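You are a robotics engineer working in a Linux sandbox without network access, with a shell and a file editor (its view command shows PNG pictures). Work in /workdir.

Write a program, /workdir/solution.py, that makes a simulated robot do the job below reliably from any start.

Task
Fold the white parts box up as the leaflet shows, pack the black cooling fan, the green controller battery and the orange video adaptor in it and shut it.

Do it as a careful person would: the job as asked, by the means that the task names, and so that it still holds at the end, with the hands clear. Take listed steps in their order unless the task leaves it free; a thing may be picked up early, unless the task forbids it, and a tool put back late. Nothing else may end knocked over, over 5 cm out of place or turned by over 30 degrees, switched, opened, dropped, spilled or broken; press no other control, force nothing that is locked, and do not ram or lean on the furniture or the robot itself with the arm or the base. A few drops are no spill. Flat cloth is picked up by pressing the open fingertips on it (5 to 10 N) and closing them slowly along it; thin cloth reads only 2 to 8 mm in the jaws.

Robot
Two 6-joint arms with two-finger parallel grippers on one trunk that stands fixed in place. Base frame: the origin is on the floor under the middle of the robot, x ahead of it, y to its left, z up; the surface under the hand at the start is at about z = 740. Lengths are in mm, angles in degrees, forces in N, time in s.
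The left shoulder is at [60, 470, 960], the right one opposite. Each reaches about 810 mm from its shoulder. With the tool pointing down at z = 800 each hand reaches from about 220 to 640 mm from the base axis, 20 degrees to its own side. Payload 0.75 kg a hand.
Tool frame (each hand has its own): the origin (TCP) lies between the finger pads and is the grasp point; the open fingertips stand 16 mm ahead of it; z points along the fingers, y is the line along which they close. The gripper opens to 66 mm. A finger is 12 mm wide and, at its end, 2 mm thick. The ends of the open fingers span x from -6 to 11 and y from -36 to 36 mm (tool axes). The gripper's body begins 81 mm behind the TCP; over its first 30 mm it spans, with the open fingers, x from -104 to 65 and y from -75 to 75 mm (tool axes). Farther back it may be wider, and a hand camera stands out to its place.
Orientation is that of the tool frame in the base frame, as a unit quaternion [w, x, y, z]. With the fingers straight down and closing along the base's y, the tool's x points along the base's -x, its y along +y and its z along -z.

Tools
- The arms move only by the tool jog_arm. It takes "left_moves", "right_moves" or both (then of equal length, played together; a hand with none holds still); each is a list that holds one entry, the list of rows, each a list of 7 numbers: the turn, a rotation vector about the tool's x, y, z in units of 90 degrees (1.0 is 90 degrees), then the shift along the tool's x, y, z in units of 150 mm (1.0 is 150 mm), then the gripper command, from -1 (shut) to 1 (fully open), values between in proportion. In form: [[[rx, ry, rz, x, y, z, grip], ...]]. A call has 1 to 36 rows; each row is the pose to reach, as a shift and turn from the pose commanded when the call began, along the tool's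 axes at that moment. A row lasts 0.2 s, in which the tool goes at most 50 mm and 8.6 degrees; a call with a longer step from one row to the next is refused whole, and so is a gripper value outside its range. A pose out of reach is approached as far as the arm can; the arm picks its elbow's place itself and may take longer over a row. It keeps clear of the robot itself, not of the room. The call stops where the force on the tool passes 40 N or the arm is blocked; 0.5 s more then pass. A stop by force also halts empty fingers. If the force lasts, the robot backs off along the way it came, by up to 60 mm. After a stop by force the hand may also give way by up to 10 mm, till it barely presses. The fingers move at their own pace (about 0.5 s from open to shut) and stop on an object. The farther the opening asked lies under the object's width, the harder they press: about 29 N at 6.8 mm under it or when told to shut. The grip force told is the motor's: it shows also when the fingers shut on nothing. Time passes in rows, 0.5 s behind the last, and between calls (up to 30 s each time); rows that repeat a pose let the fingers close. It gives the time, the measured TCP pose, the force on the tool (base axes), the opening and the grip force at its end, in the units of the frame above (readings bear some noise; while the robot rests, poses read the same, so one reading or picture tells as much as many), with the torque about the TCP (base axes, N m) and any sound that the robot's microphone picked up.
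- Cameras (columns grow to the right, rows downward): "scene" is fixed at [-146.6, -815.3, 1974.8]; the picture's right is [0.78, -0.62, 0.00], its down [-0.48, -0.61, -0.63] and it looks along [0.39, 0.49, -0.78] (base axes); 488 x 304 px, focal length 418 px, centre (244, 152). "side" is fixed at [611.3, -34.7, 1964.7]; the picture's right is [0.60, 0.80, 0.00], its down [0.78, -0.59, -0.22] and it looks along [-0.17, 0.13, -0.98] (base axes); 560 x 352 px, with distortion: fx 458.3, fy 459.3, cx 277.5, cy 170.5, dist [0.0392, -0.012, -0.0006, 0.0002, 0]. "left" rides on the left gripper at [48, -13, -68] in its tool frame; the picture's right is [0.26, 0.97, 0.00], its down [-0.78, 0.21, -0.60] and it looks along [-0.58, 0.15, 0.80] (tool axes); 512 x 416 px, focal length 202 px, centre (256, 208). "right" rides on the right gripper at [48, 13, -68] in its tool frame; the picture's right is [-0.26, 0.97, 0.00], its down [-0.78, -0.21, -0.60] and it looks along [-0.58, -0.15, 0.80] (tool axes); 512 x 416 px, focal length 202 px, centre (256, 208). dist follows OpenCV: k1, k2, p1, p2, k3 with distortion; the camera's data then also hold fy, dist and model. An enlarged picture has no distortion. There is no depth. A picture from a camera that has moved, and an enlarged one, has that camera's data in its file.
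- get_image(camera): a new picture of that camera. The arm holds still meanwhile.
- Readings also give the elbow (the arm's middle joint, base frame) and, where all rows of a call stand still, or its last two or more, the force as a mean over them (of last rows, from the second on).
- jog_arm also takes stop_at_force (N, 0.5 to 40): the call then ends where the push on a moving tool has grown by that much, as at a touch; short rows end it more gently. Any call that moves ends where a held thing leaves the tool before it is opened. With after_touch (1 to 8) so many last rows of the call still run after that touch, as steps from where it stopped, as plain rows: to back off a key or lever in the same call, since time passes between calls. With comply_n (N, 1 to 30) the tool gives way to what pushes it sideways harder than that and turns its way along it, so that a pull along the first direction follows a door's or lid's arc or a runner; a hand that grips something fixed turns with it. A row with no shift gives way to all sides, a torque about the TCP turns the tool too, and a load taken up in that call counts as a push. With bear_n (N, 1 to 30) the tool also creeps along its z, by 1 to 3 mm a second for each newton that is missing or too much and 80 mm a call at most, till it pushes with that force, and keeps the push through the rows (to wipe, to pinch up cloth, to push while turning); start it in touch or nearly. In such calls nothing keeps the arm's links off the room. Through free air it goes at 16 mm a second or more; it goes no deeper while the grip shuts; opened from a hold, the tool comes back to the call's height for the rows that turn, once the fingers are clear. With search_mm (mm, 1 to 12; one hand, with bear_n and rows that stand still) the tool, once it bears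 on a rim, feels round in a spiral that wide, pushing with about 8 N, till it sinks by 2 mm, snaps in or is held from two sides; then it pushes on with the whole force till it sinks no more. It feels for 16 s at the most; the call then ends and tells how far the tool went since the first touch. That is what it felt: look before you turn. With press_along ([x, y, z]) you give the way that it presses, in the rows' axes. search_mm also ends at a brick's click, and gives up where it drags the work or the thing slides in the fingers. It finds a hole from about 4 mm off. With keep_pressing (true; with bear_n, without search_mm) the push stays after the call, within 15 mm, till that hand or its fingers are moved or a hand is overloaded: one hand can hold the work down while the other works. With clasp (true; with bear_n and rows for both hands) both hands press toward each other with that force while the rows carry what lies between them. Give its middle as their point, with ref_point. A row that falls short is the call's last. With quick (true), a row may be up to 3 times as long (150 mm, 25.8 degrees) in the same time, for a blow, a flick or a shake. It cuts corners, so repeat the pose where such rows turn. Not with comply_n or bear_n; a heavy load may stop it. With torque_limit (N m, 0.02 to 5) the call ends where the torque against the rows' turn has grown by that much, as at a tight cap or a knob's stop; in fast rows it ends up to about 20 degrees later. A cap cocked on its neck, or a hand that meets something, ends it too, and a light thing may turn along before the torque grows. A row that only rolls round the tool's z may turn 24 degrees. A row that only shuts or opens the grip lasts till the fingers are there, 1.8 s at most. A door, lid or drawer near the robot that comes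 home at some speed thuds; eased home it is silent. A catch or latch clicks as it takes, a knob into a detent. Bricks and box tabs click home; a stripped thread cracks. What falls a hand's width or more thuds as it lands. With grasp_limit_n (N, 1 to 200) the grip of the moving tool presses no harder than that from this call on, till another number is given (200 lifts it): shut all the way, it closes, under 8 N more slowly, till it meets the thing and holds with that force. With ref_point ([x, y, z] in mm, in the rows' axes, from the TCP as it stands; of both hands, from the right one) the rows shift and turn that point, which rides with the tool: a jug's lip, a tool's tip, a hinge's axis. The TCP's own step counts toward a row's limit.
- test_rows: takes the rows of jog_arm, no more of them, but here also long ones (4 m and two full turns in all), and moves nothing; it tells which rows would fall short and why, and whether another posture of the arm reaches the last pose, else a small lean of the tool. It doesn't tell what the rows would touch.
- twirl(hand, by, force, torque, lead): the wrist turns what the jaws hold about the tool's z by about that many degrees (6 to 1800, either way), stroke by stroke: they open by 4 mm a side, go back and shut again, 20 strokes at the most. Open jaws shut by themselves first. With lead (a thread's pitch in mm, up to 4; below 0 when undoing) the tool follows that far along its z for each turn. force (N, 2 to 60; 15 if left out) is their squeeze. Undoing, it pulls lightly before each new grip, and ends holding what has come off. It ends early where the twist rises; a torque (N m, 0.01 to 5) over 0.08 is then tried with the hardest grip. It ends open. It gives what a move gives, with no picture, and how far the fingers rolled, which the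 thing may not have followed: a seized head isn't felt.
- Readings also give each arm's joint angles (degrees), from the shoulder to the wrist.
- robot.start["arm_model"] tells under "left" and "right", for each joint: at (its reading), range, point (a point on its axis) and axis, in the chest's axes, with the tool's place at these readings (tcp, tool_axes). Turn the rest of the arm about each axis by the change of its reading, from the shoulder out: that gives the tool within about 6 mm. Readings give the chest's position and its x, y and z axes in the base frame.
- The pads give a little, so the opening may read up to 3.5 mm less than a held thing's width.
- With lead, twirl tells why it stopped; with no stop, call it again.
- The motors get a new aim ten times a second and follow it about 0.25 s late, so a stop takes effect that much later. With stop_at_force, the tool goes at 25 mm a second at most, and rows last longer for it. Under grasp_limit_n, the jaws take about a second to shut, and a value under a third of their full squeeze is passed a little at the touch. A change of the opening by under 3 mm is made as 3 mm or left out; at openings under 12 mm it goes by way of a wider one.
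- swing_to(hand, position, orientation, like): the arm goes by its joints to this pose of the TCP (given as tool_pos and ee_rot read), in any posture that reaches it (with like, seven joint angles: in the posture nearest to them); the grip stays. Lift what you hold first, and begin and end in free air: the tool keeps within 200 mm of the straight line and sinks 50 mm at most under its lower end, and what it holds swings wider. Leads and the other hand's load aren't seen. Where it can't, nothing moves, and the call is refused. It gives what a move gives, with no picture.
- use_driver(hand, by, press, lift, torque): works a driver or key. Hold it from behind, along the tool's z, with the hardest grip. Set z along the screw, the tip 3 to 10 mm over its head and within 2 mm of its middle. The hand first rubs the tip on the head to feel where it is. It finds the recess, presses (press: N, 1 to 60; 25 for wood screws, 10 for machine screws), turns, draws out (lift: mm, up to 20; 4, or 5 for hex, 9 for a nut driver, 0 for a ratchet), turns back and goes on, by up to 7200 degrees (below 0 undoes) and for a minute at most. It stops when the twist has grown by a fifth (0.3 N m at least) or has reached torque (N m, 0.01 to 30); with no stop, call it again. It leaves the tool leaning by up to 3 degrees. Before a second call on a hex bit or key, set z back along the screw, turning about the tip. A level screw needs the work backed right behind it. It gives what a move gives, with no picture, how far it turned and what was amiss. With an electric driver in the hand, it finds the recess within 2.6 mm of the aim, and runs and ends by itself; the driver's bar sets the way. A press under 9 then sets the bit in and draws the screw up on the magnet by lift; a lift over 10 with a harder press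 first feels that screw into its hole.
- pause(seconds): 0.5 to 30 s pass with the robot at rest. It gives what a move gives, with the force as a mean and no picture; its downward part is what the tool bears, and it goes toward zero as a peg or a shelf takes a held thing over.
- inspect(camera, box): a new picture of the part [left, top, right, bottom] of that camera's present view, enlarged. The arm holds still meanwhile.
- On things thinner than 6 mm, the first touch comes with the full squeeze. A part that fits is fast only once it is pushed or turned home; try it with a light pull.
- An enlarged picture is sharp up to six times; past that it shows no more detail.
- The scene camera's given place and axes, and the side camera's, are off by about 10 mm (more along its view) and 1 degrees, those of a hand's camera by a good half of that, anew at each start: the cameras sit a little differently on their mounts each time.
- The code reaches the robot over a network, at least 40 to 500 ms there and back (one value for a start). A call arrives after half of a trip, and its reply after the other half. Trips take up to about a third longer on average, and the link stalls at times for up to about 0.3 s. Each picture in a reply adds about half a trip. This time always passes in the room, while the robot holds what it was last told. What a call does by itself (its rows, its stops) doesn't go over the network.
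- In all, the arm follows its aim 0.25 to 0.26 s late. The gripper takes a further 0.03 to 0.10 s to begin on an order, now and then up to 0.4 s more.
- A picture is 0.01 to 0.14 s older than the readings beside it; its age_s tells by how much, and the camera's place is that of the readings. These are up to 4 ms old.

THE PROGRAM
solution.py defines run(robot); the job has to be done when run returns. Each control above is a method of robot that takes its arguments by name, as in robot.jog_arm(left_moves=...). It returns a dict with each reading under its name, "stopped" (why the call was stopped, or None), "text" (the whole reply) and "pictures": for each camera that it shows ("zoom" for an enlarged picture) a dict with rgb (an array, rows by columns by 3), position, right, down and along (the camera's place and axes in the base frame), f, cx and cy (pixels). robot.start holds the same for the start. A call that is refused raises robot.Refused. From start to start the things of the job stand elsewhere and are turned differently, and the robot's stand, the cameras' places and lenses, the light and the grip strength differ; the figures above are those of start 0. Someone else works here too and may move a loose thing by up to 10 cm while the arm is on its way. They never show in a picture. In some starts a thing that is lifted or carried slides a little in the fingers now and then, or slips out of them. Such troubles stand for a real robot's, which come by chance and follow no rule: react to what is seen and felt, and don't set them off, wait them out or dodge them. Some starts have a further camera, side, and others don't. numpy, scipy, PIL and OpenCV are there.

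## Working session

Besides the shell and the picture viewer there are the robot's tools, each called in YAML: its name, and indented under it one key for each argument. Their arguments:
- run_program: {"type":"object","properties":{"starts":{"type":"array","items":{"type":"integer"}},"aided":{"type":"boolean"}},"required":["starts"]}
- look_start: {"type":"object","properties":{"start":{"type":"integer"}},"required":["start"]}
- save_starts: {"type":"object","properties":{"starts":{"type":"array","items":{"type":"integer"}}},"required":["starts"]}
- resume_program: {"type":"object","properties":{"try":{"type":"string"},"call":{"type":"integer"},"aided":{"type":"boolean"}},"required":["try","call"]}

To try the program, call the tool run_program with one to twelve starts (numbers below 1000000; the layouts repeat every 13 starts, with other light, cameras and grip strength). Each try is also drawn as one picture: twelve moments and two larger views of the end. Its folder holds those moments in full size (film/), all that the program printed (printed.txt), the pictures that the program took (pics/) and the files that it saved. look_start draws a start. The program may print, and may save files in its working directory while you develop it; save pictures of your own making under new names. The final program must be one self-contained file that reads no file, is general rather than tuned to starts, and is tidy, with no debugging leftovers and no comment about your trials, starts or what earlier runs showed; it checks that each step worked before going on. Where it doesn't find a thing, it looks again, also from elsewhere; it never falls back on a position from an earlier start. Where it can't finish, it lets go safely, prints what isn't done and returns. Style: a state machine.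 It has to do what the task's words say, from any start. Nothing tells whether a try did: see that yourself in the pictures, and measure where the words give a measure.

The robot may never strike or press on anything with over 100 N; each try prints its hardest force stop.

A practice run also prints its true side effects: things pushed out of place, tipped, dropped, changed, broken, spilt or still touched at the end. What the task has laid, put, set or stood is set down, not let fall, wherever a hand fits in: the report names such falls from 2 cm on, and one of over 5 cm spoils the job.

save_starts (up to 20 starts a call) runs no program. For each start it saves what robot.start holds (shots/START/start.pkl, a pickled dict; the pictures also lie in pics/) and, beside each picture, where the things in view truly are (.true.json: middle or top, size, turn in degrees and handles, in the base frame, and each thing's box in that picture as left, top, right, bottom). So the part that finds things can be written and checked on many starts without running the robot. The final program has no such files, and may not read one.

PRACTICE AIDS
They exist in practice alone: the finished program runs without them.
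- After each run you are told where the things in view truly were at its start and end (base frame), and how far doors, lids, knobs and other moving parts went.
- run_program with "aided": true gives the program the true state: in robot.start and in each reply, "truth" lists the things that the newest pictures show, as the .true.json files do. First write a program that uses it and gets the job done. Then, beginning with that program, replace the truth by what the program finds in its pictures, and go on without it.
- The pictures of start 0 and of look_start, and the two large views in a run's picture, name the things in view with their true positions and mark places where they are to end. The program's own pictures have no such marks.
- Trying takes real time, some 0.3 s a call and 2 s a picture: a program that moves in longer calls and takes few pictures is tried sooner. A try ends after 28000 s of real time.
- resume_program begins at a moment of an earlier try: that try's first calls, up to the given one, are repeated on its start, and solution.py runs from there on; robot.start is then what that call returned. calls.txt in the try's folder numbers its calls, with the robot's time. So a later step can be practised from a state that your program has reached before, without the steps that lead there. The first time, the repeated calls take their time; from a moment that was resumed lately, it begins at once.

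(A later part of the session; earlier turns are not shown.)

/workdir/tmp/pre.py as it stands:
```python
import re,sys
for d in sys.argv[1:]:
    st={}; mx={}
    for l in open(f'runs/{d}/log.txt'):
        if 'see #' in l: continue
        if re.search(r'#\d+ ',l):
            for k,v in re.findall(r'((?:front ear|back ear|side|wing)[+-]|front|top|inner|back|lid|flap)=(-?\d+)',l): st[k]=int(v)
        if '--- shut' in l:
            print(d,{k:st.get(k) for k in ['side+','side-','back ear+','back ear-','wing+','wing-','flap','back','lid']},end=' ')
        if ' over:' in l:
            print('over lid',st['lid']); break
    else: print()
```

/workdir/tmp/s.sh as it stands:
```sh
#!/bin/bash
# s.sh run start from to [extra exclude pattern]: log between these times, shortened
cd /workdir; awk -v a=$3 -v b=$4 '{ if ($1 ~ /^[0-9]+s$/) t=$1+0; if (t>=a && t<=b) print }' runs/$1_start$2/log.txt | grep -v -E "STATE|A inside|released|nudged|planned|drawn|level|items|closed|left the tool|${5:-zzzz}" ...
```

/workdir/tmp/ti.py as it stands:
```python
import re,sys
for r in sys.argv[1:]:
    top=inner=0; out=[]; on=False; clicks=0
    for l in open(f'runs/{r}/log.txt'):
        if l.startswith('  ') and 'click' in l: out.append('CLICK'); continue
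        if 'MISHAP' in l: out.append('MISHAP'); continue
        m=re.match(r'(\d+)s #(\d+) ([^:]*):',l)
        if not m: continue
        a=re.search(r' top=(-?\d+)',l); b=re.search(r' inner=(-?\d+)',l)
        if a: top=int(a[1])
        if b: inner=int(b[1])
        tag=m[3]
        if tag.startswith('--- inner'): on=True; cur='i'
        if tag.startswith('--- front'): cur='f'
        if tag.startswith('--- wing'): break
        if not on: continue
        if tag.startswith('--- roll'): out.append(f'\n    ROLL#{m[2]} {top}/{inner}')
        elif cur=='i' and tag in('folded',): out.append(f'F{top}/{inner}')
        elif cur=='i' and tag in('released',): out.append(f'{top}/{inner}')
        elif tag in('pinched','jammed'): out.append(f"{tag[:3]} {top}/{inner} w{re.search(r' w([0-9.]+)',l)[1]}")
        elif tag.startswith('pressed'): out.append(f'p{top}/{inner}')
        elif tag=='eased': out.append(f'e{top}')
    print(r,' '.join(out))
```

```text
truly, at the start (base frame, mm): white parts box middle [524.0, 217.0, 741.0], turned 15.0 degrees; black cooling fan middle [529.0, -228.0, 748.0], turned 99.0 degrees; white parts box inside top [524.0, 218.0, 743.0], turned 15.0 degrees; green controller battery middle [368.0, -110.0, 748.0], turned -175.0 degrees; orange video adaptor middle [650.0, -188.0, 748.0], turned 102.0 degrees; white parts box left front ear middle [446.0, 90.0, 741.0], turned to -0.0 degrees (shut 90.0, open 0.0); white parts box left side middle [419.0, 188.0, 741.0], turned to 0.0 degrees (shut 90.0, open 0.0); green test plug middle [415.0, -338.0, 745.0], turned 90.0 degrees; white parts box left back ear middle [393.0, 283.0, 741.0], turned to 0.0 degrees (shut 90.0, open 0.0); white parts box front wall middle [551.0, 121.0, 741.0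], turned to -0.0 degrees (shut 90.0, open 0.0); red test plug middle [445.0, -362.0, 745.0], turned 90.0 degrees; white parts box wall top middle [557.0, 96.0, 741.0], turned to 0.0 degrees (shut 90.0, open 0.0); yellow test plug middle [475.0, -354.0, 745.0], turned 90.0 degrees; white parts box inner wall middle [564.0, 71.0, 741.0], turned to 0.0 degrees (shut 90.0, open 0.0); white test plug middle [505.0, -346.0, 745.0], turned 90.0 degrees; black test plug middle [535.0, -338.0, 745.0], turned 90.0 degrees
truly, at the end (base frame, mm): white parts box middle [403.0, -46.0, 741.0], turned -9.0 degrees; black cooling fan middle [391.0, -72.0, 751.0], turned 170.0 degrees; white parts box inside top [404.0, -45.0, 743.0], turned -9.0 degrees; green controller battery middle [379.0, -11.0, 751.0], turned -99.0 degrees; orange video adaptor middle [440.0, -14.0, 751.0], turned 81.0 degrees; red test plug middle [445.0, -362.0, 745.0], turned 90.0 degrees; green test plug middle [415.0, -338.0, 745.0], turned 90.0 degrees; yellow test plug middle [475.0, -354.0, 745.0], turned 90.0 degrees; white test plug middle [505.0, -346.0, 745.0], turned 90.0 degrees; black test plug middle [535.0, -338.0, 745.0], turned 90.0 degrees; blue test plug middle [565.0, -362.0, 745.0], turned 90.0 degrees; orange test plug middle [595.0, -354.0, 745.0], turned 90.0 degrees
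truly, parts that move: white parts box left front ear turns from 90 (shut) to 0 (open) degrees: -0 at the start, -30 to 134.5 on the way, 89.6 at the end; white parts box left side turns from 90 (shut) to 0 (open) degrees: 0 at the start, 0 to 147.3 on the way, 89.5 at the end; white parts box left back ear turns from 90 (shut) to 0 (open) degrees: 0 at the start, -29.9 to 140 on the way, 89.7 at the end; white parts box front wall turns from 90 (shut) to 0 (open) degrees: -0 at the start, -1.4 to 93.4 on the way, 89.4 at the end; white parts box wall top turns from 90 (shut) to 0 (open) degrees: 0 at the start, -0.6 to 108 on the way, 82 at the end; white parts box inner wall turns from 90 (shut) to 0 (open) degrees: 0 at the start, 0 to 110 on the way, 97 at the end; white parts box lid flap turns from 90 (shut) to 0 (open) degrees: 0 at the start, 0 to 110.7 on the way, 84.9 at the end; white parts box left lid wing turns from 90 (shut) to 0 (open) degrees: 0 at the start, 0 to 150.3 on the way, 87.6 at the end

start 37: the program ran to its end; ended at 1958 s after 632 calls; force stops 1, the hardest at 40 N; side effects: none; picture: runs/104_start37/film.png
truly, at the start (base frame, mm): white parts box middle [409.0, 289.0, 741.0], turned 160.0 degrees; black cooling fan middle [467.0, -140.0, 748.0], turned 143.0 degrees; white parts box inside top [409.0, 287.0, 743.0], turned 160.0 degrees; green controller battery middle [550.0, -66.0, 748.0], turned 37.0 degrees; orange video adaptor middle [574.0, -245.0, 748.0], turned -19.0 degrees; white parts box back wall middle [375.0, 196.0, 741.0], turned to -0.0 degrees (shut 90.0, open 0.0); white parts box lid middle [344.0, 107.0, 741.0], turned to 0.0 degrees (shut 90.0, open 0.0); white parts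 box right back ear middle [273.0, 233.0, 741.0], turned to 0.0 degrees (shut 90.0, open 0.0); white parts box left back ear middle [478.0, 159.0, 741.0], turned to 0.0 degrees (shut 90.0, open 0.0); white parts box right lid wing middle [249.0, 138.0, 741.0], turned to 0.0 degrees (shut 90.0, open 0.0); white parts box right side middle [306.0, 326.0, 741.0], turned to 0.0 degrees (shut 90.0, open 0.0); white parts box left lid wing middle [436.0, 71.0, 741.0], turned to 0.0 degrees (shut 90.0, open 0.0); white parts box left side middle [512.0, 252.0, 741.0], turned to 0.0 degrees (shut 90.0, open 0.0); white parts box lid flap middle [313.0, 23.0, 741.0], turned to 0.0 degrees (shut 90.0, open 0.0); white parts box front wall middle [443.0, 383.0, 741.0], turned to -0.0 degrees (shut 90.0, open 0.0); white parts box wall top middle [452.0, 407.0, 741.0], turned to -0.0 degrees (shut 90.0, open 0.0)
truly, at the end (base frame, mm): white parts box middle [366.0, -13.0, 741.0], turned 4.0 degrees; black cooling fan middle [362.0, -40.0, 751.0], turned -176.0 degrees; green controller battery middle [335.0, 20.0, 751.0], turned 94.0 degrees; orange video adaptor middle [396.0, 25.0, 751.0], turned 94.0 degrees; red test plug middle [445.0, -362.0, 745.0], turned 90.0 degrees; green test plug middle [415.0, -338.0, 745.0], turned 90.0 degrees; yellow test plug middle [475.0, -354.0, 745.0], turned 90.0 degrees; white test plug middle [505.0, -346.0, 745.0], turned 90.0 degrees; black test plug middle [535.0, -338.0, 745.0], turned 90.0 degrees; blue test plug middle [565.0, -362.0, 745.0], turned 90.0 degrees; orange test plug middle [595.0, -354.0, 745.0], turned 90.0 degrees
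truly, parts that move: white parts box back wall turns from 90 (shut) to 0 (open) degrees: -0 at the start, -0.5 to 90.6 on the way, 87.3 at the end; white parts box lid turns from 90 (shut) to 0 (open) degrees: 0 at the start, -0.8 to 94.7 on the way, 94.7 at the end; white parts box right back ear turns from 90 (shut) to 0 (open) degrees: 0 at the start, -9.7 to 142.6 on the way, 89.6 at the end; white parts box left back ear turns from 90 (shut) to 0 (open) degrees: 0 at the start, -29.7 to 146 on the way, 89.6 at the end; white parts box right lid wing turns from 90 (shut) to 0 (open) degrees: 0 at the start, 0 to 158.3 on the way, 90.7 at the end; white parts box right side turns from 90 (shut) to 0 (open) degrees: 0 at the start, 0 to 140.7 on the way, 89.5 at the end; white parts box left lid wing turns from 90 (shut) to 0 (open) degrees: 0 at the start, 0 to 155.9 on the way, 88.8 at the end; white parts box left side turns from 90 (shut) to 0 (open) degrees: 0 at the start, 0 to 147.2 on the way, 89.5 at the end

start 39: the program ran to its end; ended at 1536 s after 574 calls; force stops 0; side effects: none; picture: runs/104_start39/film.png
truly, at the start (base frame, mm): white parts box middle [420.0, 224.0, 741.0], turned 10.0 degrees; black cooling fan middle [400.0, -43.0, 748.0], turned 25.0 degrees; white parts box inside top [420.0, 226.0, 743.0], turned 10.0 degrees; green controller battery middle [548.0, 32.0, 748.0], turned -80.0 degrees; orange video adaptor middle [495.0, -71.0, 748.0], turned 175.0 degrees; white parts box back wall middle [403.0, 322.0, 741.0], turned to -0.0 degrees (shut 90.0, open 0.0); white parts box lid middle [387.0, 415.0, 741.0], turned to 0.0 degrees (shut 90.0, open 0.0); white parts box left back ear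 middle [296.0, 303.0, 741.0], turned to 0.0 degrees (shut 90.0, open 0.0); white parts box right back ear middle [511.0, 340.0, 741.0], turned to 0.0 degrees (shut 90.0, open 0.0); white parts box left lid wing middle [289.0, 401.0, 741.0], turned to 0.0 degrees (shut 90.0, open 0.0); white parts box right lid wing middle [485.0, 434.0, 741.0], turned to 0.0 degrees (shut 90.0, open 0.0); white parts box left side middle [312.0, 206.0, 741.0], turned to 0.0 degrees (shut 90.0, open 0.0); white parts box right side middle [528.0, 242.0, 741.0], turned to 0.0 degrees (shut 90.0, open 0.0); white parts box lid flap middle [372.0, 503.0, 741.0], turned to 0.0 degrees (shut 90.0, open 0.0); white parts box front wall middle [437.0, 126.0, 741.0], turned to -0.0 degrees (shut 90.0, open 0.0); white parts box inner wall middle [445.0, 76.0, 741.0], turned to 0.0 degrees (shut 90.0, open 0.0)
truly, at the end (base frame, mm): white parts box middle [341.0, 3.0, 741.0], turned 5.0 degrees; black cooling fan middle [334.0, -26.0, 751.0], turned 6.0 degrees; white parts box inside top [340.0, 5.0, 743.0], turned 5.0 degrees; green controller battery middle [307.0, 29.0, 751.0], turned -84.0 degrees; orange video adaptor middle [369.0, 30.0, 751.0], turned -85.0 degrees; red test plug middle [445.0, -312.0, 745.0], turned 90.0 degrees; green test plug middle [415.0, -288.0, 745.0], turned 90.0 degrees; yellow test plug middle [475.0, -304.0, 745.0], turned 90.0 degrees; white test plug middle [505.0, -296.0, 745.0], turned 90.0 degrees; black test plug middle [535.0, -288.0, 745.0], turned 90.0 degrees; blue test plug middle [565.0, -312.0, 745.0], turned 90.0 degrees; orange test plug middle [595.0, -304.0, 745.0], turned 90.0 degrees
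truly, parts that move: white parts box back wall turns from 90 (shut) to 0 (open) degrees: -0 at the start, -0.4 to 90.6 on the way, 87.3 at the end; white parts box lid turns from 90 (shut) to 0 (open) degrees: 0 at the start, -0.6 to 94.7 on the way, 94.7 at the end; white parts box left back ear turns from 90 (shut) to 0 (open) degrees: 0 at the start, -15.6 to 142.8 on the way, 89.6 at the end; white parts box right back ear turns from 90 (shut) to 0 (open) degrees: 0 at the start, -31.4 to 142.9 on the way, 89.6 at the end; white parts box left lid wing turns from 90 (shut) to 0 (open) degrees: 0 at the start, 0 to 152.3 on the way, 88.8 at the end; white parts box right lid wing turns from 90 (shut) to 0 (open) degrees: 0 at the start, 0 to 154.3 on the way, 87.6 at the end; white parts box left side turns from 90 (shut) to 0 (open) degrees: 0 at the start, 0 to 141.8 on the way, 89.5 at the end; white parts box right side turns from 90 (shut) to 0 (open) degrees: 0 at the start, 0 to 147.6 on the way, 89.5 at the end

start 40: the program ran to its end; ended at 1569 s after 617 calls; force stops 0; side effects: none; picture: runs/104_start40/film.png
truly, at the start (base frame, mm): white parts box middle [445.0, 84.0, 741.0], turned 8.0 degrees; black cooling fan middle [330.0, -191.0, 748.0], turned -58.0 degrees; white parts box inside top [445.0, 86.0, 743.0], turned 8.0 degrees; green controller battery middle [455.0, -177.0, 748.0], turned 96.0 degrees; orange video adaptor middle [597.0, -122.0, 748.0], turned -104.0 degrees; white parts box left front ear middle [351.0, -32.0, 741.0], turned to -0.0 degrees (shut 90.0, open 0.0); white parts box inner wall middle [466.0, -65.0, 741.0], turned to 0.0 degrees (shut 90.0, open 0.0); white parts box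 wall top middle [463.0, -40.0, 741.0], turned to -0.0 degrees (shut 90.0, open 0.0); white parts box front wall middle [459.0, -14.0, 741.0], turned to -0.0 degrees (shut 90.0, open 0.0); white parts box left side middle [337.0, 69.0, 741.0], turned to 0.0 degrees (shut 90.0, open 0.0); green test plug middle [415.0, -338.0, 745.0], turned 90.0 degrees; white parts box left back ear middle [323.0, 167.0, 741.0], turned to 0.0 degrees (shut 90.0, open 0.0); red test plug middle [445.0, -362.0, 745.0], turned 90.0 degrees; yellow test plug middle [475.0, -354.0, 745.0], turned 90.0 degrees; white parts box left lid wing middle [319.0, 265.0, 741.0], turned to 0.0 degrees (shut 90.0, open 0.0); white parts box right front ear middle [567.0, -1.0, 741.0], turned to -0.0 degrees (shut 90.0, open 0.0)
truly, at the end (base frame, mm): white parts box middle [372.0, -27.0, 741.0], turned 0.0 degrees; black cooling fan middle [362.0, -57.0, 751.0], turned -89.0 degrees; green controller battery middle [338.0, 3.0, 751.0], turned 91.0 degrees; orange video adaptor middle [400.0, 3.0, 751.0], turned -89.0 degrees; red test plug middle [445.0, -362.0, 745.0], turned 90.0 degrees; green test plug middle [415.0, -338.0, 745.0], turned 90.0 degrees; yellow test plug middle [475.0, -354.0, 745.0], turned 90.0 degrees; blue test plug middle [565.0, -362.0, 745.0], turned 90.0 degrees; orange test plug middle [595.0, -354.0, 745.0], turned 90.0 degrees
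truly, parts that move: white parts box left front ear turns from 90 (shut) to 0 (open) degrees: -0 at the start, -24.7 to 143.8 on the way, 89.6 at the end; white parts box inner wall turns from 90 (shut) to 0 (open) degrees: 0 at the start, 0 to 108.2 on the way, 94.7 at the end; white parts box wall top turns from 90 (shut) to 0 (open) degrees: -0 at the start, -0.8 to 108.9 on the way, 84.3 at the end; white parts box front wall turns from 90 (shut) to 0 (open) degrees: -0 at the start, -0.3 to 92.7 on the way, 89.4 at the end; white parts box left side turns from 90 (shut) to 0 (open) degrees: 0 at the start, 0 to 147.1 on the way, 89.4 at the end; white parts box left back ear turns from 90 (shut) to 0 (open) degrees: 0 at the start, -25.1 to 145.9 on the way, 89.3 at the end; white parts box left lid wing turns from 90 (shut) to 0 (open) degrees: 0 at the start, 0 to 150.2 on the way, 87.6 at the end; white parts box right front ear turns from 90 (shut) to 0 (open) degrees: -0 at the start, -30.5 to 143.2 on the way, 89.6 at the end

start 42: the program ran to its end; ended at 1944 s after 679 calls; force stops 0; side effects: none; picture: runs/104_start42/film.png
truly, at the start (base frame, mm): white parts box middle [308.0, 171.0, 741.0], turned -13.0 degrees; black cooling fan middle [280.0, -77.0, 748.0], turned -96.0 degrees; white parts box inside top [309.0, 173.0, 743.0], turned -13.0 degrees; green controller battery middle [512.0, -174.0, 748.0], turned -41.0 degrees; orange video adaptor middle [547.0, 8.0, 748.0], turned 144.0 degrees; white parts box right side middle [415.0, 146.0, 741.0], turned to 0.0 degrees (shut 90.0, open 0.0); white parts box right back ear middle [437.0, 243.0, 741.0], turned to 0.0 degrees (shut 90.0, open 0.0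); white parts box back wall middle [331.0, 268.0, 741.0], turned to -0.0 degrees (shut 90.0, open 0.0); white parts box right front ear middle [392.0, 47.0, 741.0], turned to -0.0 degrees (shut 90.0, open 0.0); white parts box front wall middle [286.0, 74.0, 741.0], turned to -0.0 degrees (shut 90.0, open 0.0); white parts box right lid wing middle [449.0, 340.0, 741.0], turned to 0.0 degrees (shut 90.0, open 0.0); white parts box lid middle [352.0, 359.0, 741.0], turned to 0.0 degrees (shut 90.0, open 0.0); white parts box left side middle [202.0, 196.0, 741.0], turned to 0.0 degrees (shut 90.0, open 0.0); white parts box wall top middle [280.0, 49.0, 741.0], turned to -0.0 degrees (shut 90.0, open 0.0); white parts box inner wall middle [274.0, 24.0, 741.0], turned to 0.0 degrees (shut 90.0, open 0.0); white parts box left back ear middle [225.0, 292.0, 741.0], turned to 0.0 degrees (shut 90.0, open 0.0)
truly, at the end (base frame, mm): white parts box middle [369.0, -24.0, 741.0], turned -3.0 degrees; black cooling fan middle [358.0, -50.0, 751.0], turned -94.0 degrees; white parts box inside top [369.0, -22.0, 743.0], turned -3.0 degrees; green controller battery middle [340.0, 9.0, 751.0], turned -94.0 degrees; orange video adaptor middle [402.0, 8.0, 751.0], turned 86.0 degrees; red test plug middle [445.0, -362.0, 745.0], turned 90.0 degrees; green test plug middle [415.0, -338.0, 745.0], turned 90.0 degrees; yellow test plug middle [475.0, -354.0, 745.0], turned 90.0 degrees; white test plug middle [505.0, -346.0, 745.0], turned 90.0 degrees; black test plug middle [535.0, -338.0, 745.0], turned 90.0 degrees; blue test plug middle [565.0, -362.0, 745.0], turned 90.0 degrees; orange test plug middle [595.0, -354.0, 745.0], turned 90.0 degrees
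truly, parts that move: white parts box right side turns from 90 (shut) to 0 (open) degrees: 0 at the start, 0 to 146.4 on the way, 89.6 at the end; white parts box right back ear turns from 90 (shut) to 0 (open) degrees: 0 at the start, -27.9 to 139.6 on the way, 89.4 at the end; white parts box back wall turns from 90 (shut) to 0 (open) degrees: -0 at the start, -0.5 to 90.6 on the way, 87.3 at the end; white parts box right front ear turns from 90 (shut) to 0 (open) degrees: -0 at the start, -27.9 to 145.1 on the way, 89.6 at the end; white parts box front wall turns from 90 (shut) to 0 (open) degrees: -0 at the start, -0.3 to 92.6 on the way, 89.4 at the end; white parts box right lid wing turns from 90 (shut) to 0 (open) degrees: 0 at the start, 0 to 154 on the way, 87.6 at the end; white parts box lid turns from 90 (shut) to 0 (open) degrees: 0 at the start, -0.8 to 94.8 on the way, 94.8 at the end; white parts box left side turns from 90 (shut) to 0 (open) degrees: 0 at the start, 0 to 142.2 on the way, 89.6 at the end

start 43: the program ran to its end; ended at 1693 s after 632 calls; force stops 1, the hardest at 40 N; side effects: none; picture: runs/104_start43/film.png
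truly, at the start (base frame, mm): white parts box middle [379.0, 241.0, 741.0], turned 158.0 degrees; black cooling fan middle [487.0, -197.0, 748.0], turned -34.0 degrees; white parts box inside top [378.0, 239.0, 743.0], turned 158.0 degrees; green controller battery middle [595.0, -99.0, 748.0], turned -70.0 degrees; orange video adaptor middle [350.0, -213.0, 748.0], turned 66.0 degrees; white parts box back wall middle [341.0, 149.0, 741.0], turned to -0.0 degrees (shut 90.0, open 0.0); white parts box right side middle [278.0, 283.0, 741.0], turned to 0.0 degrees (shut 90.0, open 0.0); white parts box left lid wing middle [396.0, 22.0, 741.0], turned to 0.0 degrees (shut 90.0, open 0.0); white parts box lid flap middle [271.0, -21.0, 741.0], turned to 0.0 degrees (shut 90.0, open 0.0); white parts box right back ear middle [241.0, 191.0, 741.0], turned to 0.0 degrees (shut 90.0, open 0.0); white parts box left side middle [480.0, 199.0, 741.0], turned to 0.0 degrees (shut 90.0, open 0.0); white parts box front wall middle [417.0, 333.0, 741.0], turned to -0.0 degrees (shut 90.0, open 0.0); white parts box left back ear middle [442.0, 108.0, 741.0], turned to 0.0 degrees (shut 90.0, open 0.0); white parts box wall top middle [427.0, 356.0, 741.0], turned to -0.0 degrees (shut 90.0, open 0.0); white parts box right front ear middle [317.0, 376.0, 741.0], turned to -0.0 degrees (shut 90.0, open 0.0); white parts box lid middle [305.0, 62.0, 741.0], turned to 0.0 degrees (shut 90.0, open 0.0)
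truly, at the end (base frame, mm): white parts box middle [369.0, -58.0, 741.0], turned 0.0 degrees; black cooling fan middle [362.0, -87.0, 751.0], turned 1.0 degrees; white parts box inside top [369.0, -56.0, 743.0], turned 0.0 degrees; green controller battery middle [339.0, -26.0, 751.0], turned -90.0 degrees; orange video adaptor middle [401.0, -21.0, 751.0], turned 90.0 degrees; green test plug middle [415.0, -388.0, 745.0], turned 90.0 degrees; yellow test plug middle [475.0, -404.0, 745.0], turned 90.0 degrees; white test plug middle [505.0, -396.0, 745.0], turned 90.0 degrees; blue test plug middle [565.0, -412.0, 745.0], turned 90.0 degrees; orange test plug middle [595.0, -404.0, 745.0], turned 90.0 degrees
truly, parts that move: white parts box back wall turns from 90 (shut) to 0 (open) degrees: -0 at the start, -0.5 to 90.6 on the way, 87.3 at the end; white parts box right side turns from 90 (shut) to 0 (open) degrees: 0 at the start, -0.1 to 143.5 on the way, 89.5 at the end; white parts box left lid wing turns from 90 (shut) to 0 (open) degrees: 0 at the start, 0 to 154.9 on the way, 88.4 at the end; white parts box lid flap turns from 90 (shut) to 0 (open) degrees: 0 at the start, 0 to 111.9 on the way, 84.9 at the end; white parts box right back ear turns from 90 (shut) to 0 (open) degrees: 0 at the start, -20.4 to 147.2 on the way, 89.5 at the end; white parts box left side turns from 90 (shut) to 0 (open) degrees: 0 at the start, 0 to 148.1 on the way, 89.5 at the end; white parts box front wall turns from 90 (shut) to 0 (open) degrees: -0 at the start, -0.4 to 91.4 on the way, 89.4 at the end; white parts box left back ear turns from 90 (shut) to 0 (open) degrees: 0 at the start, -32.8 to 147.6 on the way, 89.5 at the end
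```

```bash
cd /workdir; grep -n "STATE" runs/104_start35/log.txt | tail -14 | tr '\n' ';'; echo; python3 tmp/pre.py 104_start{25,28,31,33,34,35,36,37,39,40,42,43}; W=200 tmp/s.sh 104 35 1480 1800 "carried|taken|down:"
```

```text
306:1286s STATE fold_lid_flaps #491 cpu 199;317:1318s STATE fold_lid_flaps #502 cpu 202;318:1318s STATE raise_back #502 cpu 202;326:1379s STATE raise_back #523 cpu 211;327:1379s STATE pack #523 cpu 211;334:1405s STATE pack #533 cpu 212;341:1424s STATE pack #541 cpu 212;349:1440s STATE pack #551 cpu 213;350:1440s STATE shut #551 cpu 213;366:1490s RESTATED [ 1.  -9.3 13.9];368:1492s RESTATED [  1.3 -10.   15.6];373:1593s STATE shut #599 cpu 298;393:1696s RESTATED [ 6.  -5.8 15.4];397:1764s STATE shut #648 cpu 370;
104_start25 {'side+': 89, 'side-': 89, 'back ear+': 84, 'back ear-': 84, 'wing+': 89, 'wing-': 89, 'flap': 59, 'back': 38, 'lid': 11} over lid 67
104_start28 {'side+': 89, 'side-': 89, 'back ear+': 83, 'back ear-': 84, 'wing+': 89, 'wing-': 89, 'flap': 60, 'back': 38, 'lid': 10} over lid 68
104_start31 {'side+': 89, 'side-': 89, 'back ear+': 84, 'back ear-': 83, 'wing+': 89, 'wing-': 86, 'flap': 60, 'back': 34, 'lid': 10} over lid 68
104_start33 {'side+': 89, 'side-': 89, 'back ear+': 84, 'back ear-': 84, 'wing+': 92, 'wing-': 86, 'flap': 63, 'back': 38, 'lid': 9} over lid 67
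104_start34 {'side+': 89, 'side-': 89, 'back ear+': 84, 'back ear-': 84, 'wing+': 88, 'wing-': 90, 'flap': 57, 'back': 38, 'lid': 11} over lid 66
104_start35 {'side+': 89, 'side-': 89, 'back ear+': 84, 'back ear-': 84, 'wing+': 89, 'wing-': 86, 'flap': 62, 'back': 37, 'lid': 4} over lid 67
104_start36 {'side+': 88, 'side-': 89, 'back ear+': 83, 'back ear-': 84, 'wing+': 89, 'wing-': 87, 'flap': 54, 'back': 38, 'lid': 9} over lid 66
104_start37 {'side+': 89, 'side-': 89, 'back ear+': 83, 'back ear-': 83, 'wing+': 92, 'wing-': 90, 'flap': 66, 'back': 38, 'lid': 9} over lid 66
104_start39 {'side+': 89, 'side-': 89, 'back ear+': 84, 'back ear-': 84, 'wing+': 88, 'wing-': 90, 'flap': 64, 'back': 38, 'lid': 9} over lid 67
104_start40 {'side+': 89, 'side-': 89, 'back ear+': 83, 'back ear-': 84, 'wing+': 90, 'wing-': 87, 'flap': 68, 'back': 37, 'lid': 9} over lid 68
104_start42 {'side+': 89, 'side-': 89, 'back ear+': 84, 'back ear-': 83, 'wing+': 88, 'wing-': 89, 'flap': 62, 'back': 38, 'lid': 9} over lid 68
104_start43 {'side+': 89, 'side-': 89, 'back ear+': 83, 'back ear-': 84, 'wing+': 91, 'wing-': 89, 'flap': 53, 'back': 38, 'lid': 10} over lid 67
1480s #576 entered: [373, -12] -2 back=90 flap=112 | l e[7.1 -0.2 12.9] F[-8 16 20] w51.4 g2.9 || e[-2.8 1.7 -3.8] F[4 0 7]
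1483s #578 down 176 59.1: [368, -27] -1 be-=89 back=86 lid=83 flap=64 | l e[1.1 -5.8 6. ] F[-2 2 5] w50.6 g0.2
1484s #579 down 178 56.9: [368, -27] -1 lid=85 flap=56 | l e[1. -5.9 6.1] F[-3 3 8] w50.5 g0.1
1485s #580 down 180 55.9: [369, -27] -1 flap=51 | l e[1. -6.2 7.4] F[-4 3 8] w50.5 g0.0
1486s #581 down 182 54.7: [369, -27] -1 lid=87 flap=43 | l e[1.3 -6.9 8.4] F[-6 5 9] w50.5 g0.2
1488s #582 down 184 54.0: [369, -27] -1 back=88 flap=41 | l e[1.1 -7.6 10.1] F[-4 4 11] w50.5 g0.6
1489s #583 down 186 53.6: [369, -27] -1 | l e[1.2 -8.3 11.9] F[-5 4 12] w50.6 g0.3
1490s #584 down 188 53.4: [369, -27] -1 be+=92 be-=92 back=90 flap=37 | l e[1. -9.3 13.9] F[-1 0 13] w50.6 g0.6
1492s #586 down 190 52.7: [369, -27] -1 flap=34 | l e[1.3 -10. 15.6] F[-4 3 14] w50.8 g0.6
1506s see #592 n43 0.12 d[106.2 131.1] -12.1 be+=87-4 back=63+28 lid=60+29 wing-=86+4 flap=52+38 REJ ['back', 'lid']
1538s see #594 n261 0.40 d[2.8 -42.2] 179.7 front=89-7 back=52+46 lid=52-18 flap=52+35 REJ ['back', 'lid']
1570s see #596 n175 0.54 d[-1.6 33.1] -0.0 be-=86-6 back=52+35 lid=52-15 wing-=85+5 flap=52+38 REJ ['back']
1593s see #599 n226 0.71 d[1.5 2.4] -0.6 back=52-26 lid=52+29 wing-=85+5 flap=52+35 REJ ['back', 'lid']
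1593s #599 --- slide right pinch [86.5 -35. 25.9] to [345. -75. 365.]: [288, -88] -1 be+=86 be-=86 back=52 lid=52 flap=52
1615s see #602 hov n146 0.77 d[-1.1 -1.1] -0.2 
1629s see #607 n204 0.66 d[-0.4 -0.2] 0.1 side+=89-0 back=52-25 lid=51+28 wing-=85+5 flap=52+35 REJ []
1638s see #609 n389 0.62 d[-1.3 -0.5] -0.0 side+=89-0 back=51-24 lid=51+27 flap=52+35 REJ []
1646s see #611 n464 0.69 d[-0.4 -0.7] -0.0 side+=89+0 inner=179+4 back=51-24 lid=51+28 flap=52+36 REJ []
1646s #611 --- shut: [347, -77] 5 
1661s see #614 hov n285 0.78 d[-0.8 -0.1] 0.0 
1670s #618 over: [348, -79] 5 be+=90 be-=90 back=91 lid=59 | l e[2.5 3.6 -1.7] F[-7 10 6] w50.6 g0.1
1678s #624 flap: [349, -84] 5 back=87 flap=60 | r e[-0.1 0.8 -1.1] F[2 1 -2] w50.2 g0.1
1681s #627 flap: [349, -84] 5 back=89 lid=53 flap=76 | r e[-0.3 0.5 0.3] F[-6 -8 1] w50.2 g0.6
1682s #628 flap: [349, -84] 5 lid=51 flap=85 | r e[-0.1 -0.6 -0.2] F[-7 -9 0] w50.2 g0.4
1685s #630 pinned: [349, -86] 5 back=87 lid=57 flap=94 | r e[-2. -0.3 -4.4] F[2 -1 3] w50.0 g0.1
1687s #631 entered: [355, -113] 4 back=90 lid=51 flap=146 | l e[7.3 5.7 1.7] F[-8 16 8] w50.6 g0.4 || e[1.2 -6.1 -5.7] F[3 -3 4]
1690s #633 down 176 56.4: [356, -134] 6 back=82 lid=60 flap=86 | l e[4.5 2.2 3.4] F[-7 10 6] w50.5 g0.1
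1691s #634 down 178 56.8: [356, -135] 6 back=86 lid=56 flap=91 | l e[4.9 -1.1 6. ] F[-4 10 7] w50.6 g0.8
1692s #635 down 180 56.9: [356, -135] 6 lid=54 | l e[4.9 -1.6 8.4] F[-4 10 10] w50.6 g0.8
1694s #636 down 182 56.9: [356, -135] 6 back=89 lid=52 flap=94 | l e[5.4 -3.1 10.6] F[-6 10 12] w50.6 g0.4
1695s #637 down 184 56.9: [356, -135] 6 lid=50 flap=96 | l e[5.6 -4.7 13. ] F[-4 8 12] w50.6 g0.2
1696s #638 down 186 57.1: [357, -136] 6 back=91 | l e[6. -5.8 15.4] F[-3 6 14] w50.8 g0.7
1709s see #644 n133 0.47 d[42.9 -3.7] 1.1 back=52+12 lid=52-15 flap=76+12 REJ ['back', 'lid']
1738s see #646 n208 0.58 d[-15.2 19.8] -89.9 front=89-4 inner=179+5 back=52+34 lid=52-9 flap=76+12 REJ ['back', 'lid']
1764s see #648 n266 0.85 d[0.9 -1.7] -0.1 back=52-0 lid=52-0 flap=76+11 WRONG
```

```bash
cd /workdir; grep -E "MISHAP|WRONG|CRASH|BADITEM|limit at 40" runs/104_*/log.txt | sed -e 's/runs.104_//; s/.log.txt//; s/  */ /g; s/the force on the tool passed its limit at 40 N/FORCE/' | cut -c1-170; python3 tmp/ti.py 104_start{25,28,31,33,34,35,36,37,39,40,42,43} | tr '\n' ' ' | sed 's/104_/\n/g; s/  */ /g'
```

```text
start25:283s see #104 n392 0.84 d[-0.2 1.6] -0.2 side+=85-0 front ear+=-11+7 back ear+=-11+10 WRONG
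start25:349s see #126 n520 0.87 d[-1.6 1.6] 0.4 side-=28-0 back ear+=-11+10 WRONG
start25:414s see #145 n531 0.93 d[-1. 0.3] 0.2 back ear+=-11+10 WRONG
start25:444s see #159 n207 0.82 d[-2.3 0.5] 0.0 side-=86+0 front ear-=-10+7 back ear+=-11+10 back ear-=-10+9 WRONG
start25:475s see #168 n461 0.82 d[-0.9 2.1] 0.4 side+=76-1 front ear-=-10+7 back ear+=84-0 back ear-=-10+9 WRONG
start25:534s see #184 n492 0.84 d[ 0. -0.3] -0.2 side+=86-1 back ear-=-10+10 WRONG
start28: !! #193 stopped in row 5 (left hand): FORCE F[ 4. -2.8 4.4] [-0.6 -0.2 0. ]
start28:459s MISHAP stopped in row 5 (left hand): FORCE (the readings are from after the stop); the commanded pose is now the measured one
start33:476s see #160 n507 0.91 d[-0.6 0.3] 0.1 side+=86-1 back ear+=-11+9 WRONG
start33:497s see #167 n442 0.89 d[0.8 1. ] -0.3 side+=86-1 back ear+=-11+9 WRONG
start33:530s see #179 n479 0.89 d[0.5 0.6] -0.2 side-=85-0 back ear+=-11+10 WRONG
start34:321s see #112 n346 0.85 d[-1.1 0.7] -1.0 side+=87-0 front ear+=-13+10 back ear+=-13+11 WRONG
start34:335s see #116 n290 0.73 d[-1.4 -0.2] -0.8 front ear+=-13+10 back ear+=-13+12 WRONG
start34:354s see #122 n372 0.86 d[ 0.2 -1.5] -0.6 side+=87-1 front ear+=-13+10 back ear+=-13+12 WRONG
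start34:389s see #134 n460 0.91 d[-1.1 -1.6] -0.2 side-=23+0 front ear+=-13+9 back ear+=-13+12 WRONG
start34:428s see #147 n552 0.94 d[ 0.5 -0.3] -0.8 side-=58-1 back ear+=-13+12 WRONG
start34:457s see #158 n432 0.82 d[-0.2 -0.8] -0.2 side-=78+0 back ear+=-13+13 WRONG
start34:476s see #165 n378 0.84 d[-0.1 -1. ] -0.7 side-=78+0 back ear+=-13+14 WRONG
start34:502s see #176 n374 0.85 d[-0.4 -1.4] -0.4 side-=84+0 back ear+=-13+14 WRONG
start35: !! #181 stopped in row 6 (left hand): FORCE F[-2. 1.3 4.5] [-0.2 0.5 -0.2]
start35:445s MISHAP stopped in row 6 (left hand): FORCE (the readings are from after the stop); the commanded pose is now the measured one
start35:473s see #195 n429 0.92 d[-0.2 0.2] -0.6 side+=59-1 back ear-=-10+9 WRONG
start35:501s see #210 n389 0.85 d[-0.2 0.1] -0.2 side+=80-1 back ear-=-10+9 WRONG
start35:529s see #219 n424 0.86 d[-0.3 0.9] -0.1 side+=66-1 back ear+=79-0 back ear-=-10+10 WRONG
start35:556s see #229 n475 0.78 d[-2.6 1. ] -0.5 side+=69-9 back ear+=80+3 back ear-=-10+10 WRONG
start35:584s see #238 n397 0.88 d[-0.5 0.8] 0.0 side+=73-1 front ear+=81-0 back ear-=-10+10 WRONG
start35:1764s see #648 n266 0.85 d[ 0.9 -1.7] -0.1 back=52-0 lid=52-0 flap=76+11 WRONG
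start36:317s see #136 n427 0.87 d[0.3 1.5] -0.3 side-=84-1 front ear-=-11+7 back ear-=-11+10 WRONG
start36:342s see #145 n356 0.85 d[-0.1 1.7] -0.3 side-=84-1 back ear-=-11+10 WRONG
start36:379s see #158 n259 0.88 d[0.3 0.7] -0.5 side+=27-1 front ear-=-11+5 back ear-=-11+10 WRONG
start36:411s see #169 n494 0.87 d[0. 1.6] -0.8 side+=79-1 back ear-=-11+10 WRONG
start36:443s see #184 n385 0.86 d[0.3 2.8] -0.6 side+=86-1 front ear+=-11+6 back ear+=-11+9 back ear-=-11+10 WRONG
start36:963s see #367 n389 0.78 d[-0. 1.5] -0.3 front=22+10 inner=89-11 WRONG
start36:1054s see #396 n364 0.73 d[1.2 0.2] -0.0 front=48+12 inner=80-12 WRONG
start36:1080s see #403 n454 0.78 d[-0.2 0.8] -0.7 side-=84-0 front=47+8 inner=80-9 WRONG
start36:1100s see #408 n383 0.80 d[-2. 1.1] -1.0 front=47+8 inner=80-10 WRONG
start37:450s see #152 n439 0.87 d[-0.7 -0.2] -0.0 side-=86-0 front ear-=-12+9 back ear-=-12+11 WRONG
start37:483s see #161 n326 0.93 d[-0.6 0. ] -0.6 side+=75-1 front ear-=-12+11 back ear+=75-0 back ear-=-12+11 WRONG
start37:508s see #169 n327 0.74 d[-0.6 -1.1] -0.4 side+=70-1 front ear-=-12+9 back ear+=83-0 back ear-=-12+11 WRONG
start37:578s see #187 n433 0.87 d[0.4 1.2] -0.0 side-=86-0 front ear-=74-0 back ear-=-12+10 WRONG
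start37:600s see #194 n351 0.87 d[ 0.5 -0.8] -0.3 side+=82-0 back ear-=-12+10 WRONG
start37: !! #281 stopped in row 2 (left hand): FORCE F[-1.5 1.6 6.3] [ 0.1 -0.3 -0.4]
start37:865s MISHAP stopped in row 2 (left hand): FORCE (the readings are from after the stop); the commanded pose is now the measured one
start37:951s see #306 n495 0.85 d[-0.5 2.1] 0.6 front=12+19 inner=99-22 WRONG
start37:960s see #310 n332 0.78 d[-1.4 -1.5] 0.2 front=12+18 inner=99-21 WRONG
start37:996s see #320 n562 0.88 d[-1.6 0.7] 0.5 front=40+13 inner=91-14 WRONG
start37:1016s see #324 n431 0.84 d[-2.4 0.1] 0.1 front=40+14 inner=91-15 WRONG
start37:1041s see #330 n364 0.75 d[1.7 0.8] -0.3 side-=86-1 front=36+19 inner=91-18 WRONG
start37:1076s see #337 n378 0.81 d[-0.7 0.6] -0.2 side+=82-1 front=36+24 inner=91-24 WRONG
start37:1110s see #344 n328 0.85 d[1.7 0.6] 0.1 side-=86-0 front=36+20 inner=91-21 WRONG
start37:1126s see #349 n430 0.80 d[-0. -0.4] -0.3 front=36+16 inner=91-14 WRONG
start37:1151s see #356 n338 0.77 d[-0.3 0.7] -0.3 front=35+16 inner=91-14 WRONG
start37:1201s see #372 n517 0.92 d[1. 0.5] 0.0 side+=81-1 side-=82-1 front=50+11 inner=84-12 WRONG
start37:1293s items #407 adaptor 14/-3 BADITEM fan 5/-0
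start39:413s see #164 n448 0.84 d[ 1.4 -0.6] 0.4 side+=86-1 front ear+=-12+8 back ear+=-12+11 WRONG
start40:442s see #193 n439 0.83 d[ 0.9 -0.4] 0.1 side+=86-1 front ear+=-12+7 back ear+=-12+10 WRONG
start42:381s see #130 n391 0.81 d[-1.4 -0.7] 0.1 side-=20-1 back ear+=-9+9 WRONG
start42:420s see #143 n380 0.87 d[-0.5 0.3] 0.1 side-=37-2 front ear+=-9+5 back ear+=-9+9 WRONG
start43: !! #104 stopped in row 12 (left hand): FORCE F[ 6.2 -4.5 1.2] [ 1.3 0.4 -0.1]
start43:263s MISHAP stopped in row 12 (left hand): FORCE (the readings are from after the stop); the commanded pose is now the measured one
start43:274s see #112 n276 0.89 d[-0.3 -0.9] 0.1 side+=18+32 WRONG
start43:556s see #217 n512 0.84 d[0.1 0.2] 0.4 side-=87-1 front ear-=-13+9 back ear-=-13+12 WRONG
start43:587s see #226 n291 0.88 d[-1. 0.3] 0.7 side-=87-1 front ear-=72-0 back ear-=-13+13 WRONG
start43:610s see #234 n352 0.84 d[1.4 1. ] 0.7 side-=81-1 front ear-=83+0 back ear-=-13+12 WRONG
start43:636s see #243 n369 0.86 d[-0.7 0.2] 0.1 side+=83-1 front ear+=74+0 back ear-=-13+13 WRONG
start43:666s see #252 n371 0.87 d[-0.3 -0.5] -0.2 side+=76-1 back ear+=83-1 back ear-=-13+13 WRONG
start43:686s see #259 n409 0.91 d[ 1.1 -0. ] 0.7 side+=86-0 back ear-=-13+13 WRONG
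start43:1547s see #568 n432 0.79 d[ 5.6 -0.3] 0.2 back=38+0 lid=0-0 WRONG
start43:1677s see #631 n230 0.83 d[ 5.4 -0.9] 0.8 side+=90-57 back ear+=90-9 back=87-1 lid=95+1 flap=85+5 WRONG

start25 5/17 5/29 3/40 F42/68 F106/36 58/41 ROLL#320 50/36 pin 85/78 w16.3 CLICK 
start28 MISHAP 5/18 5/29 5/39 F46/65 F103/37 56/40 ROLL#455 48/34 pin 73/95 w13.4 CLICK 
start31 8/17 5/30 3/41 F39/73 F75/50 40/42 F61/42 F65/46 52/41 ROLL#355 44/34 pin 79/85 w15.1 CLICK 
start33 8/17 5/30 5/40 F71/56 F71/46 49/42 F113/30 F115/30 F115/28 68/41 ROLL#386 56/36 pin 91/69 w17.7 CLICK 
start34 5/18 5/29 5/39 F61/59 F81/42 45/42 F109/28 F112/32 65/36 ROLL#345 54/32 pin 85/77 w16.6 CLICK 
start35 MISHAP 8/17 5/30 3/40 F50/64 F53/41 50/41 ROLL#360 46/37 pin 73/96 w13.4 CLICK 
start36 6/8 6/18 9/28 F91/34 F88/39 54/33 F80/38 F80/38 60/33 ROLL#403 52/28 pin 94/66 w17.4 CLICK 
start37 5/17 5/30 2/40 F57/59 F65/51 40/41 F98/38 MISHAP ROLL#344 55/36 jam 46/36 w32.6 ROLL#372 46/36 pin 88/74 w16.6 CLICK 
start39 6/16 6/28 4/38 F50/64 F105/35 57/41 ROLL#336 49/35 pin 84/81 w15.6 CLICK 
start40 6/15 6/28 4/38 F72/54 F69/47 46/41 F104/30 F80/44 59/40 ROLL#377 50/36 pin 88/74 w17.7 CLICK 
start42 6/18 6/28 6/39 F62/57 F75/42 69/45 F98/38 F81/40 61/40 ROLL#409 52/34 pin 80/84 w15.8 CLICK 
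start43 MISHAP 7/18 5/30 3/37 F55/62 F69/49 41/42 F107/36 F118/24 65/37 ROLL#403 58/36 pin 88/74 w16.9 CLICK 
```

```bash
cd /workdir; W=200 tmp/s.sh 104 35 1318 1481 "carried|taken|down:|carry"; for s in 25 28 33 37 43; do echo == $s; grep -E "#[0-9]+ (over|flap|pinned|entered|down 17[68])" runs/104_start$s/log.txt | sed -e 's/  */ /g; s/\[ /[/g; s/back ear/be/g; s/, 74[012]\]/]/' | cut -c1-150; done
```

```text
1318s see #502 n643 0.88 d[-0.7 -1.1] -0.3 front=90+4 flap=62-1 
1318s #502 --- raise (-1, 1) -1: [372, -7] -2 
1322s see #504 hov n398 0.88 d[-1.2 -1.6] -0.3 
1328s #507 held: [372, -5] -2 | r e[0.1 0.7 0.1] F[-1 0 20] w0.0 g25.2
1341s #511 lifted: [372, -5] -2 back=21 | l e[-0.3 0.3 -0.2] F[-5 7 0] w30.5 g0.0 || e[-0.3 0.5 0.1] F[-3 -3 18]
1345s see #514 n311 0.76 d[-0.1 -2. ] -0.0 back=21-0 
1361s #517 up: [372, -5] -2 lid=13 | l e[2.4 1.6 -0.5] F[-7 8 2] w50.5 g0.0 || e[-0.1 0.6 0.1] F[-1 -1 19]
1379s see #523 n515 0.80 d[0.6 -2.1] 0.0 back=37-1 lid=4+0 
1440s #551 --- shut: [371, -5] -2 
1443s see #553 hov n277 0.84 d[0.1 -0.1] 0.1 
1457s #557 over: [372, -6] -2 be+=90 back=91 lid=67 | l e[4.7 2.5 0.1] F[-7 9 5] w50.6 g0.6
1465s #563 flap: [373, -8] -1 lid=65 flap=76 | r e[2.1 -0.8 -2.1] F[0 -3 -4] w49.9 g0.1
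1470s #568 flap: [374, -10] -2 lid=62 flap=93 | r e[3. -0.3 -0.5] F[4 -1 0] w49.9 g0.0
1475s #573 flap: [374, -11] -2 flap=102 | r e[0.8 -1.9 -0.5] F[-3 -9 -1] w49.8 g0.1
1477s #575 pinned: [373, -11] -2 back=88 lid=71 flap=110 | r e[-3. 2.4 -3.1] F[3 1 5] w50.2 g0.0
1480s #576 entered: [373, -12] -2 back=90 flap=112 | l e[7.1 -0.2 12.9] F[-8 16 20] w51.4 g2.9 || e[-2.8 1.7 -3.8] F[4 0 7]
== 25
1586s #546 over: [368, -2] -2 be+=90 back=91 lid=67 | l e[3.6 2.6 -0.3] F[-6 8 5] w49.6 g0.1
1596s #552 flap: [370, -5] -1 lid=65 flap=75 | r e[2.9 -1.2 -2.2] F[2 -4 -3] w50.0 g0.1
1602s #557 flap: [370, -7] -1 lid=62 flap=90 | r e[3.3 -1.6 -0.8] F[1 -3 0] w50.0 g0.0
1608s #562 flap: [370, -8] -2 front=89 flap=101 | r e[2.1 -1.4 -1.2] F[2 -2 -2] w50.0 g0.1
1611s #564 pinned: [370, -8] -2 back=88 lid=73 flap=108 | r e[-3. 1.2 0.6] F[2 0 10] w50.3 g0.4
1614s #565 entered: [370, -8] -2 flap=110 | l e[5.7 0.4 10.4] F[-11 16 18] w50.3 g2.6 || e[-2.8 0.9 0.2] F[3 -1 11]
1618s #567 down 176 58.5: [365, -19] -1 be-=89 top=81 back=86 lid=85 flap=91 | l e[-0.1 -5.2 5.5] F[-5 4 8] w49.6 g0.1
1619s #568 down 178 55.6: [365, -19] -1 lid=88 | l e[-0.2 -4.8 4.8] F[-5 4 7] w49.6 g0.1
== 28
1970s #707 over: [328, 2] 0 be+=90 back=91 lid=68 | l e[3.8 2.9 -0.9] F[-4 9 5] w49.8 g0.0
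1979s #713 flap: [328, 0] 0 lid=66 flap=74 | r e[1.6 -2.7 -2.6] F[-2 -9 -2] w50.1 g0.0
1985s #718 flap: [329, -3] 0 lid=63 flap=94 | r e[1.8 -1.2 0. ] F[-4 -11 0] w49.9 g0.1
1991s #723 flap: [329, -4] 0 flap=106 | r e[0.7 -0.4 -0.9] F[0 -4 -2] w50.2 g0.1
1994s #725 pinned: [329, -3] 0 back=88 lid=74 flap=110 | r e[-1.8 0.4 0.2] F[-2 -7 9] w50.4 g0.7
1997s #726 entered: [329, -4] 0 | l e[5.4 0.8 11.5] F[-9 19 21] w50.6 g2.7 || e[-0.9 -0.7 0.2] F[-2 -9 8]
2000s #728 down 176 58.8: [327, -12] 0 be-=89 back=86 lid=86 flap=91 | l e[2.2 -3.7 5.7] F[-2 3 7] w49.8 g0.1
2002s #729 down 178 55.7: [327, -12] 0 lid=88 | l e[2. -3.6 5. ] F[-1 2 7] w49.8 g0.0
== 33
1731s #590 over: [341, 5] 4 be+=90 back=91 lid=67 | l e[3.8 2.1 -0.4] F[-6 8 6] w49.8 g0.4
1740s #596 flap: [343, 2] 5 lid=65 flap=78 | r e[2.1 -1.8 -1.9] F[0 -4 -4] w50.2 g0.1
1746s #601 flap: [344, 0] 4 lid=62 flap=92 | r e[2.3 -2.2 -0.9] F[-4 -11 0] w50.1 g0.0
1752s #606 flap: [343, 0] 4 flap=108 | r e[-1. 0.8 -1.5] F[4 1 -4] w50.5 g0.4
1755s #608 pinned: [342, 0] 4 back=89 lid=71 flap=106 | r e[-3.5 -1.8 0.1] F[-2 -4 6] w50.5 g0.8
1758s #609 entered: [342, 0] 4 be-=90 lid=78 | l e[5.1 -0.5 6.4] F[-4 9 12] w49.9 g0.2 || e[-2.9 -3.4 -0.4] F[-1 -6 9]
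1762s #611 down 176 55.2: [342, 0] 4 back=87 lid=88 flap=90 | l e[4.6 -0.1 2.2] F[-3 5 7] w49.6 g0.0
1763s #612 down 178 53.8: [342, 0] 4 | l e[4.7 -0.3 3. ] F[-2 4 6] w49.7 g0.0
== 37
1894s #604 over: [366, -3] 4 be+=90 back=91 lid=66 | l e[3.9 2.8 0.2] F[-4 8 4] w49.9 g0.1
1904s #610 flap: [367, -5] 4 lid=64 flap=74 | r e[1.8 -1.5 -1. ] F[-8 -12 0] w49.6 g0.0
1910s #615 flap: [368, -7] 4 lid=62 flap=91 | r e[1.6 -1.3 -0.5] F[-6 -12 -2] w49.3 g0.1
1913s #617 flap: [368, -8] 4 flap=104 | r e[0.3 0.1 0.6] F[-7 -11 0] w49.6 g0.0
1916s #619 pinned: [367, -7] 3 back=88 lid=73 flap=109 | r e[-2.7 2.8 -0.5] F[3 0 7] w49.3 g0.1
1920s #620 entered: [367, -8] 3 flap=111 | l e[5.8 0.7 10.9] F[-9 16 19] w50.9 g2.0 || e[-2.2 1.8 -1.4] F[2 -2 7]
1923s #622 down 176 57.3: [366, -13] 4 be-=89 back=86 lid=86 flap=91 | l e[3.8 -2.2 4.3] F[-2 4 7] w49.9 g0.1
1925s #623 down 178 55.8: [366, -13] 4 | l e[3.5 -2.1 5. ] F[-2 4 7] w49.9 g0.0
== 43
1630s #602 over: [371, -43] 0 be+=90 back=91 lid=67 | l e[5.6 3.8 -0.5] F[-5 9 5] w50.0 g0.1
1639s #608 flap: [372, -48] 0 lid=63 flap=71 | r e[2.9 -3.7 -1.9] F[-1 -7 -2] w50.0 g0.1
1642s #611 flap: [373, -49] 0 lid=61 flap=94 | r e[1.1 -0.2 0.3] F[-6 -12 0] w50.0 g0.0
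1648s #616 flap: [373, -49] 0 flap=104 | r e[0.8 -0.1 -1.1] F[-2 -5 -2] w50.0 g0.1
1650s #618 pinned: [371, -50] -1 back=89 lid=70 flap=111 | r e[-4.7 1.3 -3.2] F[-2 -4 3] w50.4 g0.6
1653s #619 entered: [372, -52] -1 | l e[7.8 -0.7 12.9] F[-8 16 18] w50.8 g2.9 || e[-3.8 -0.6 -4.2] F[-2 -6 5]
1656s #621 down 176 60.4: [370, -60] 0 be-=89 top=82 back=86 lid=83 flap=91 | l e[4.2 -5.1 7.4] F[-4 4 7] w49.7 g0.0
1658s #622 down 178 57.5: [370, -60] 0 lid=86 | l e[4.3 -4.7 6.7] F[-2 2 7] w49.7 g0.0
```

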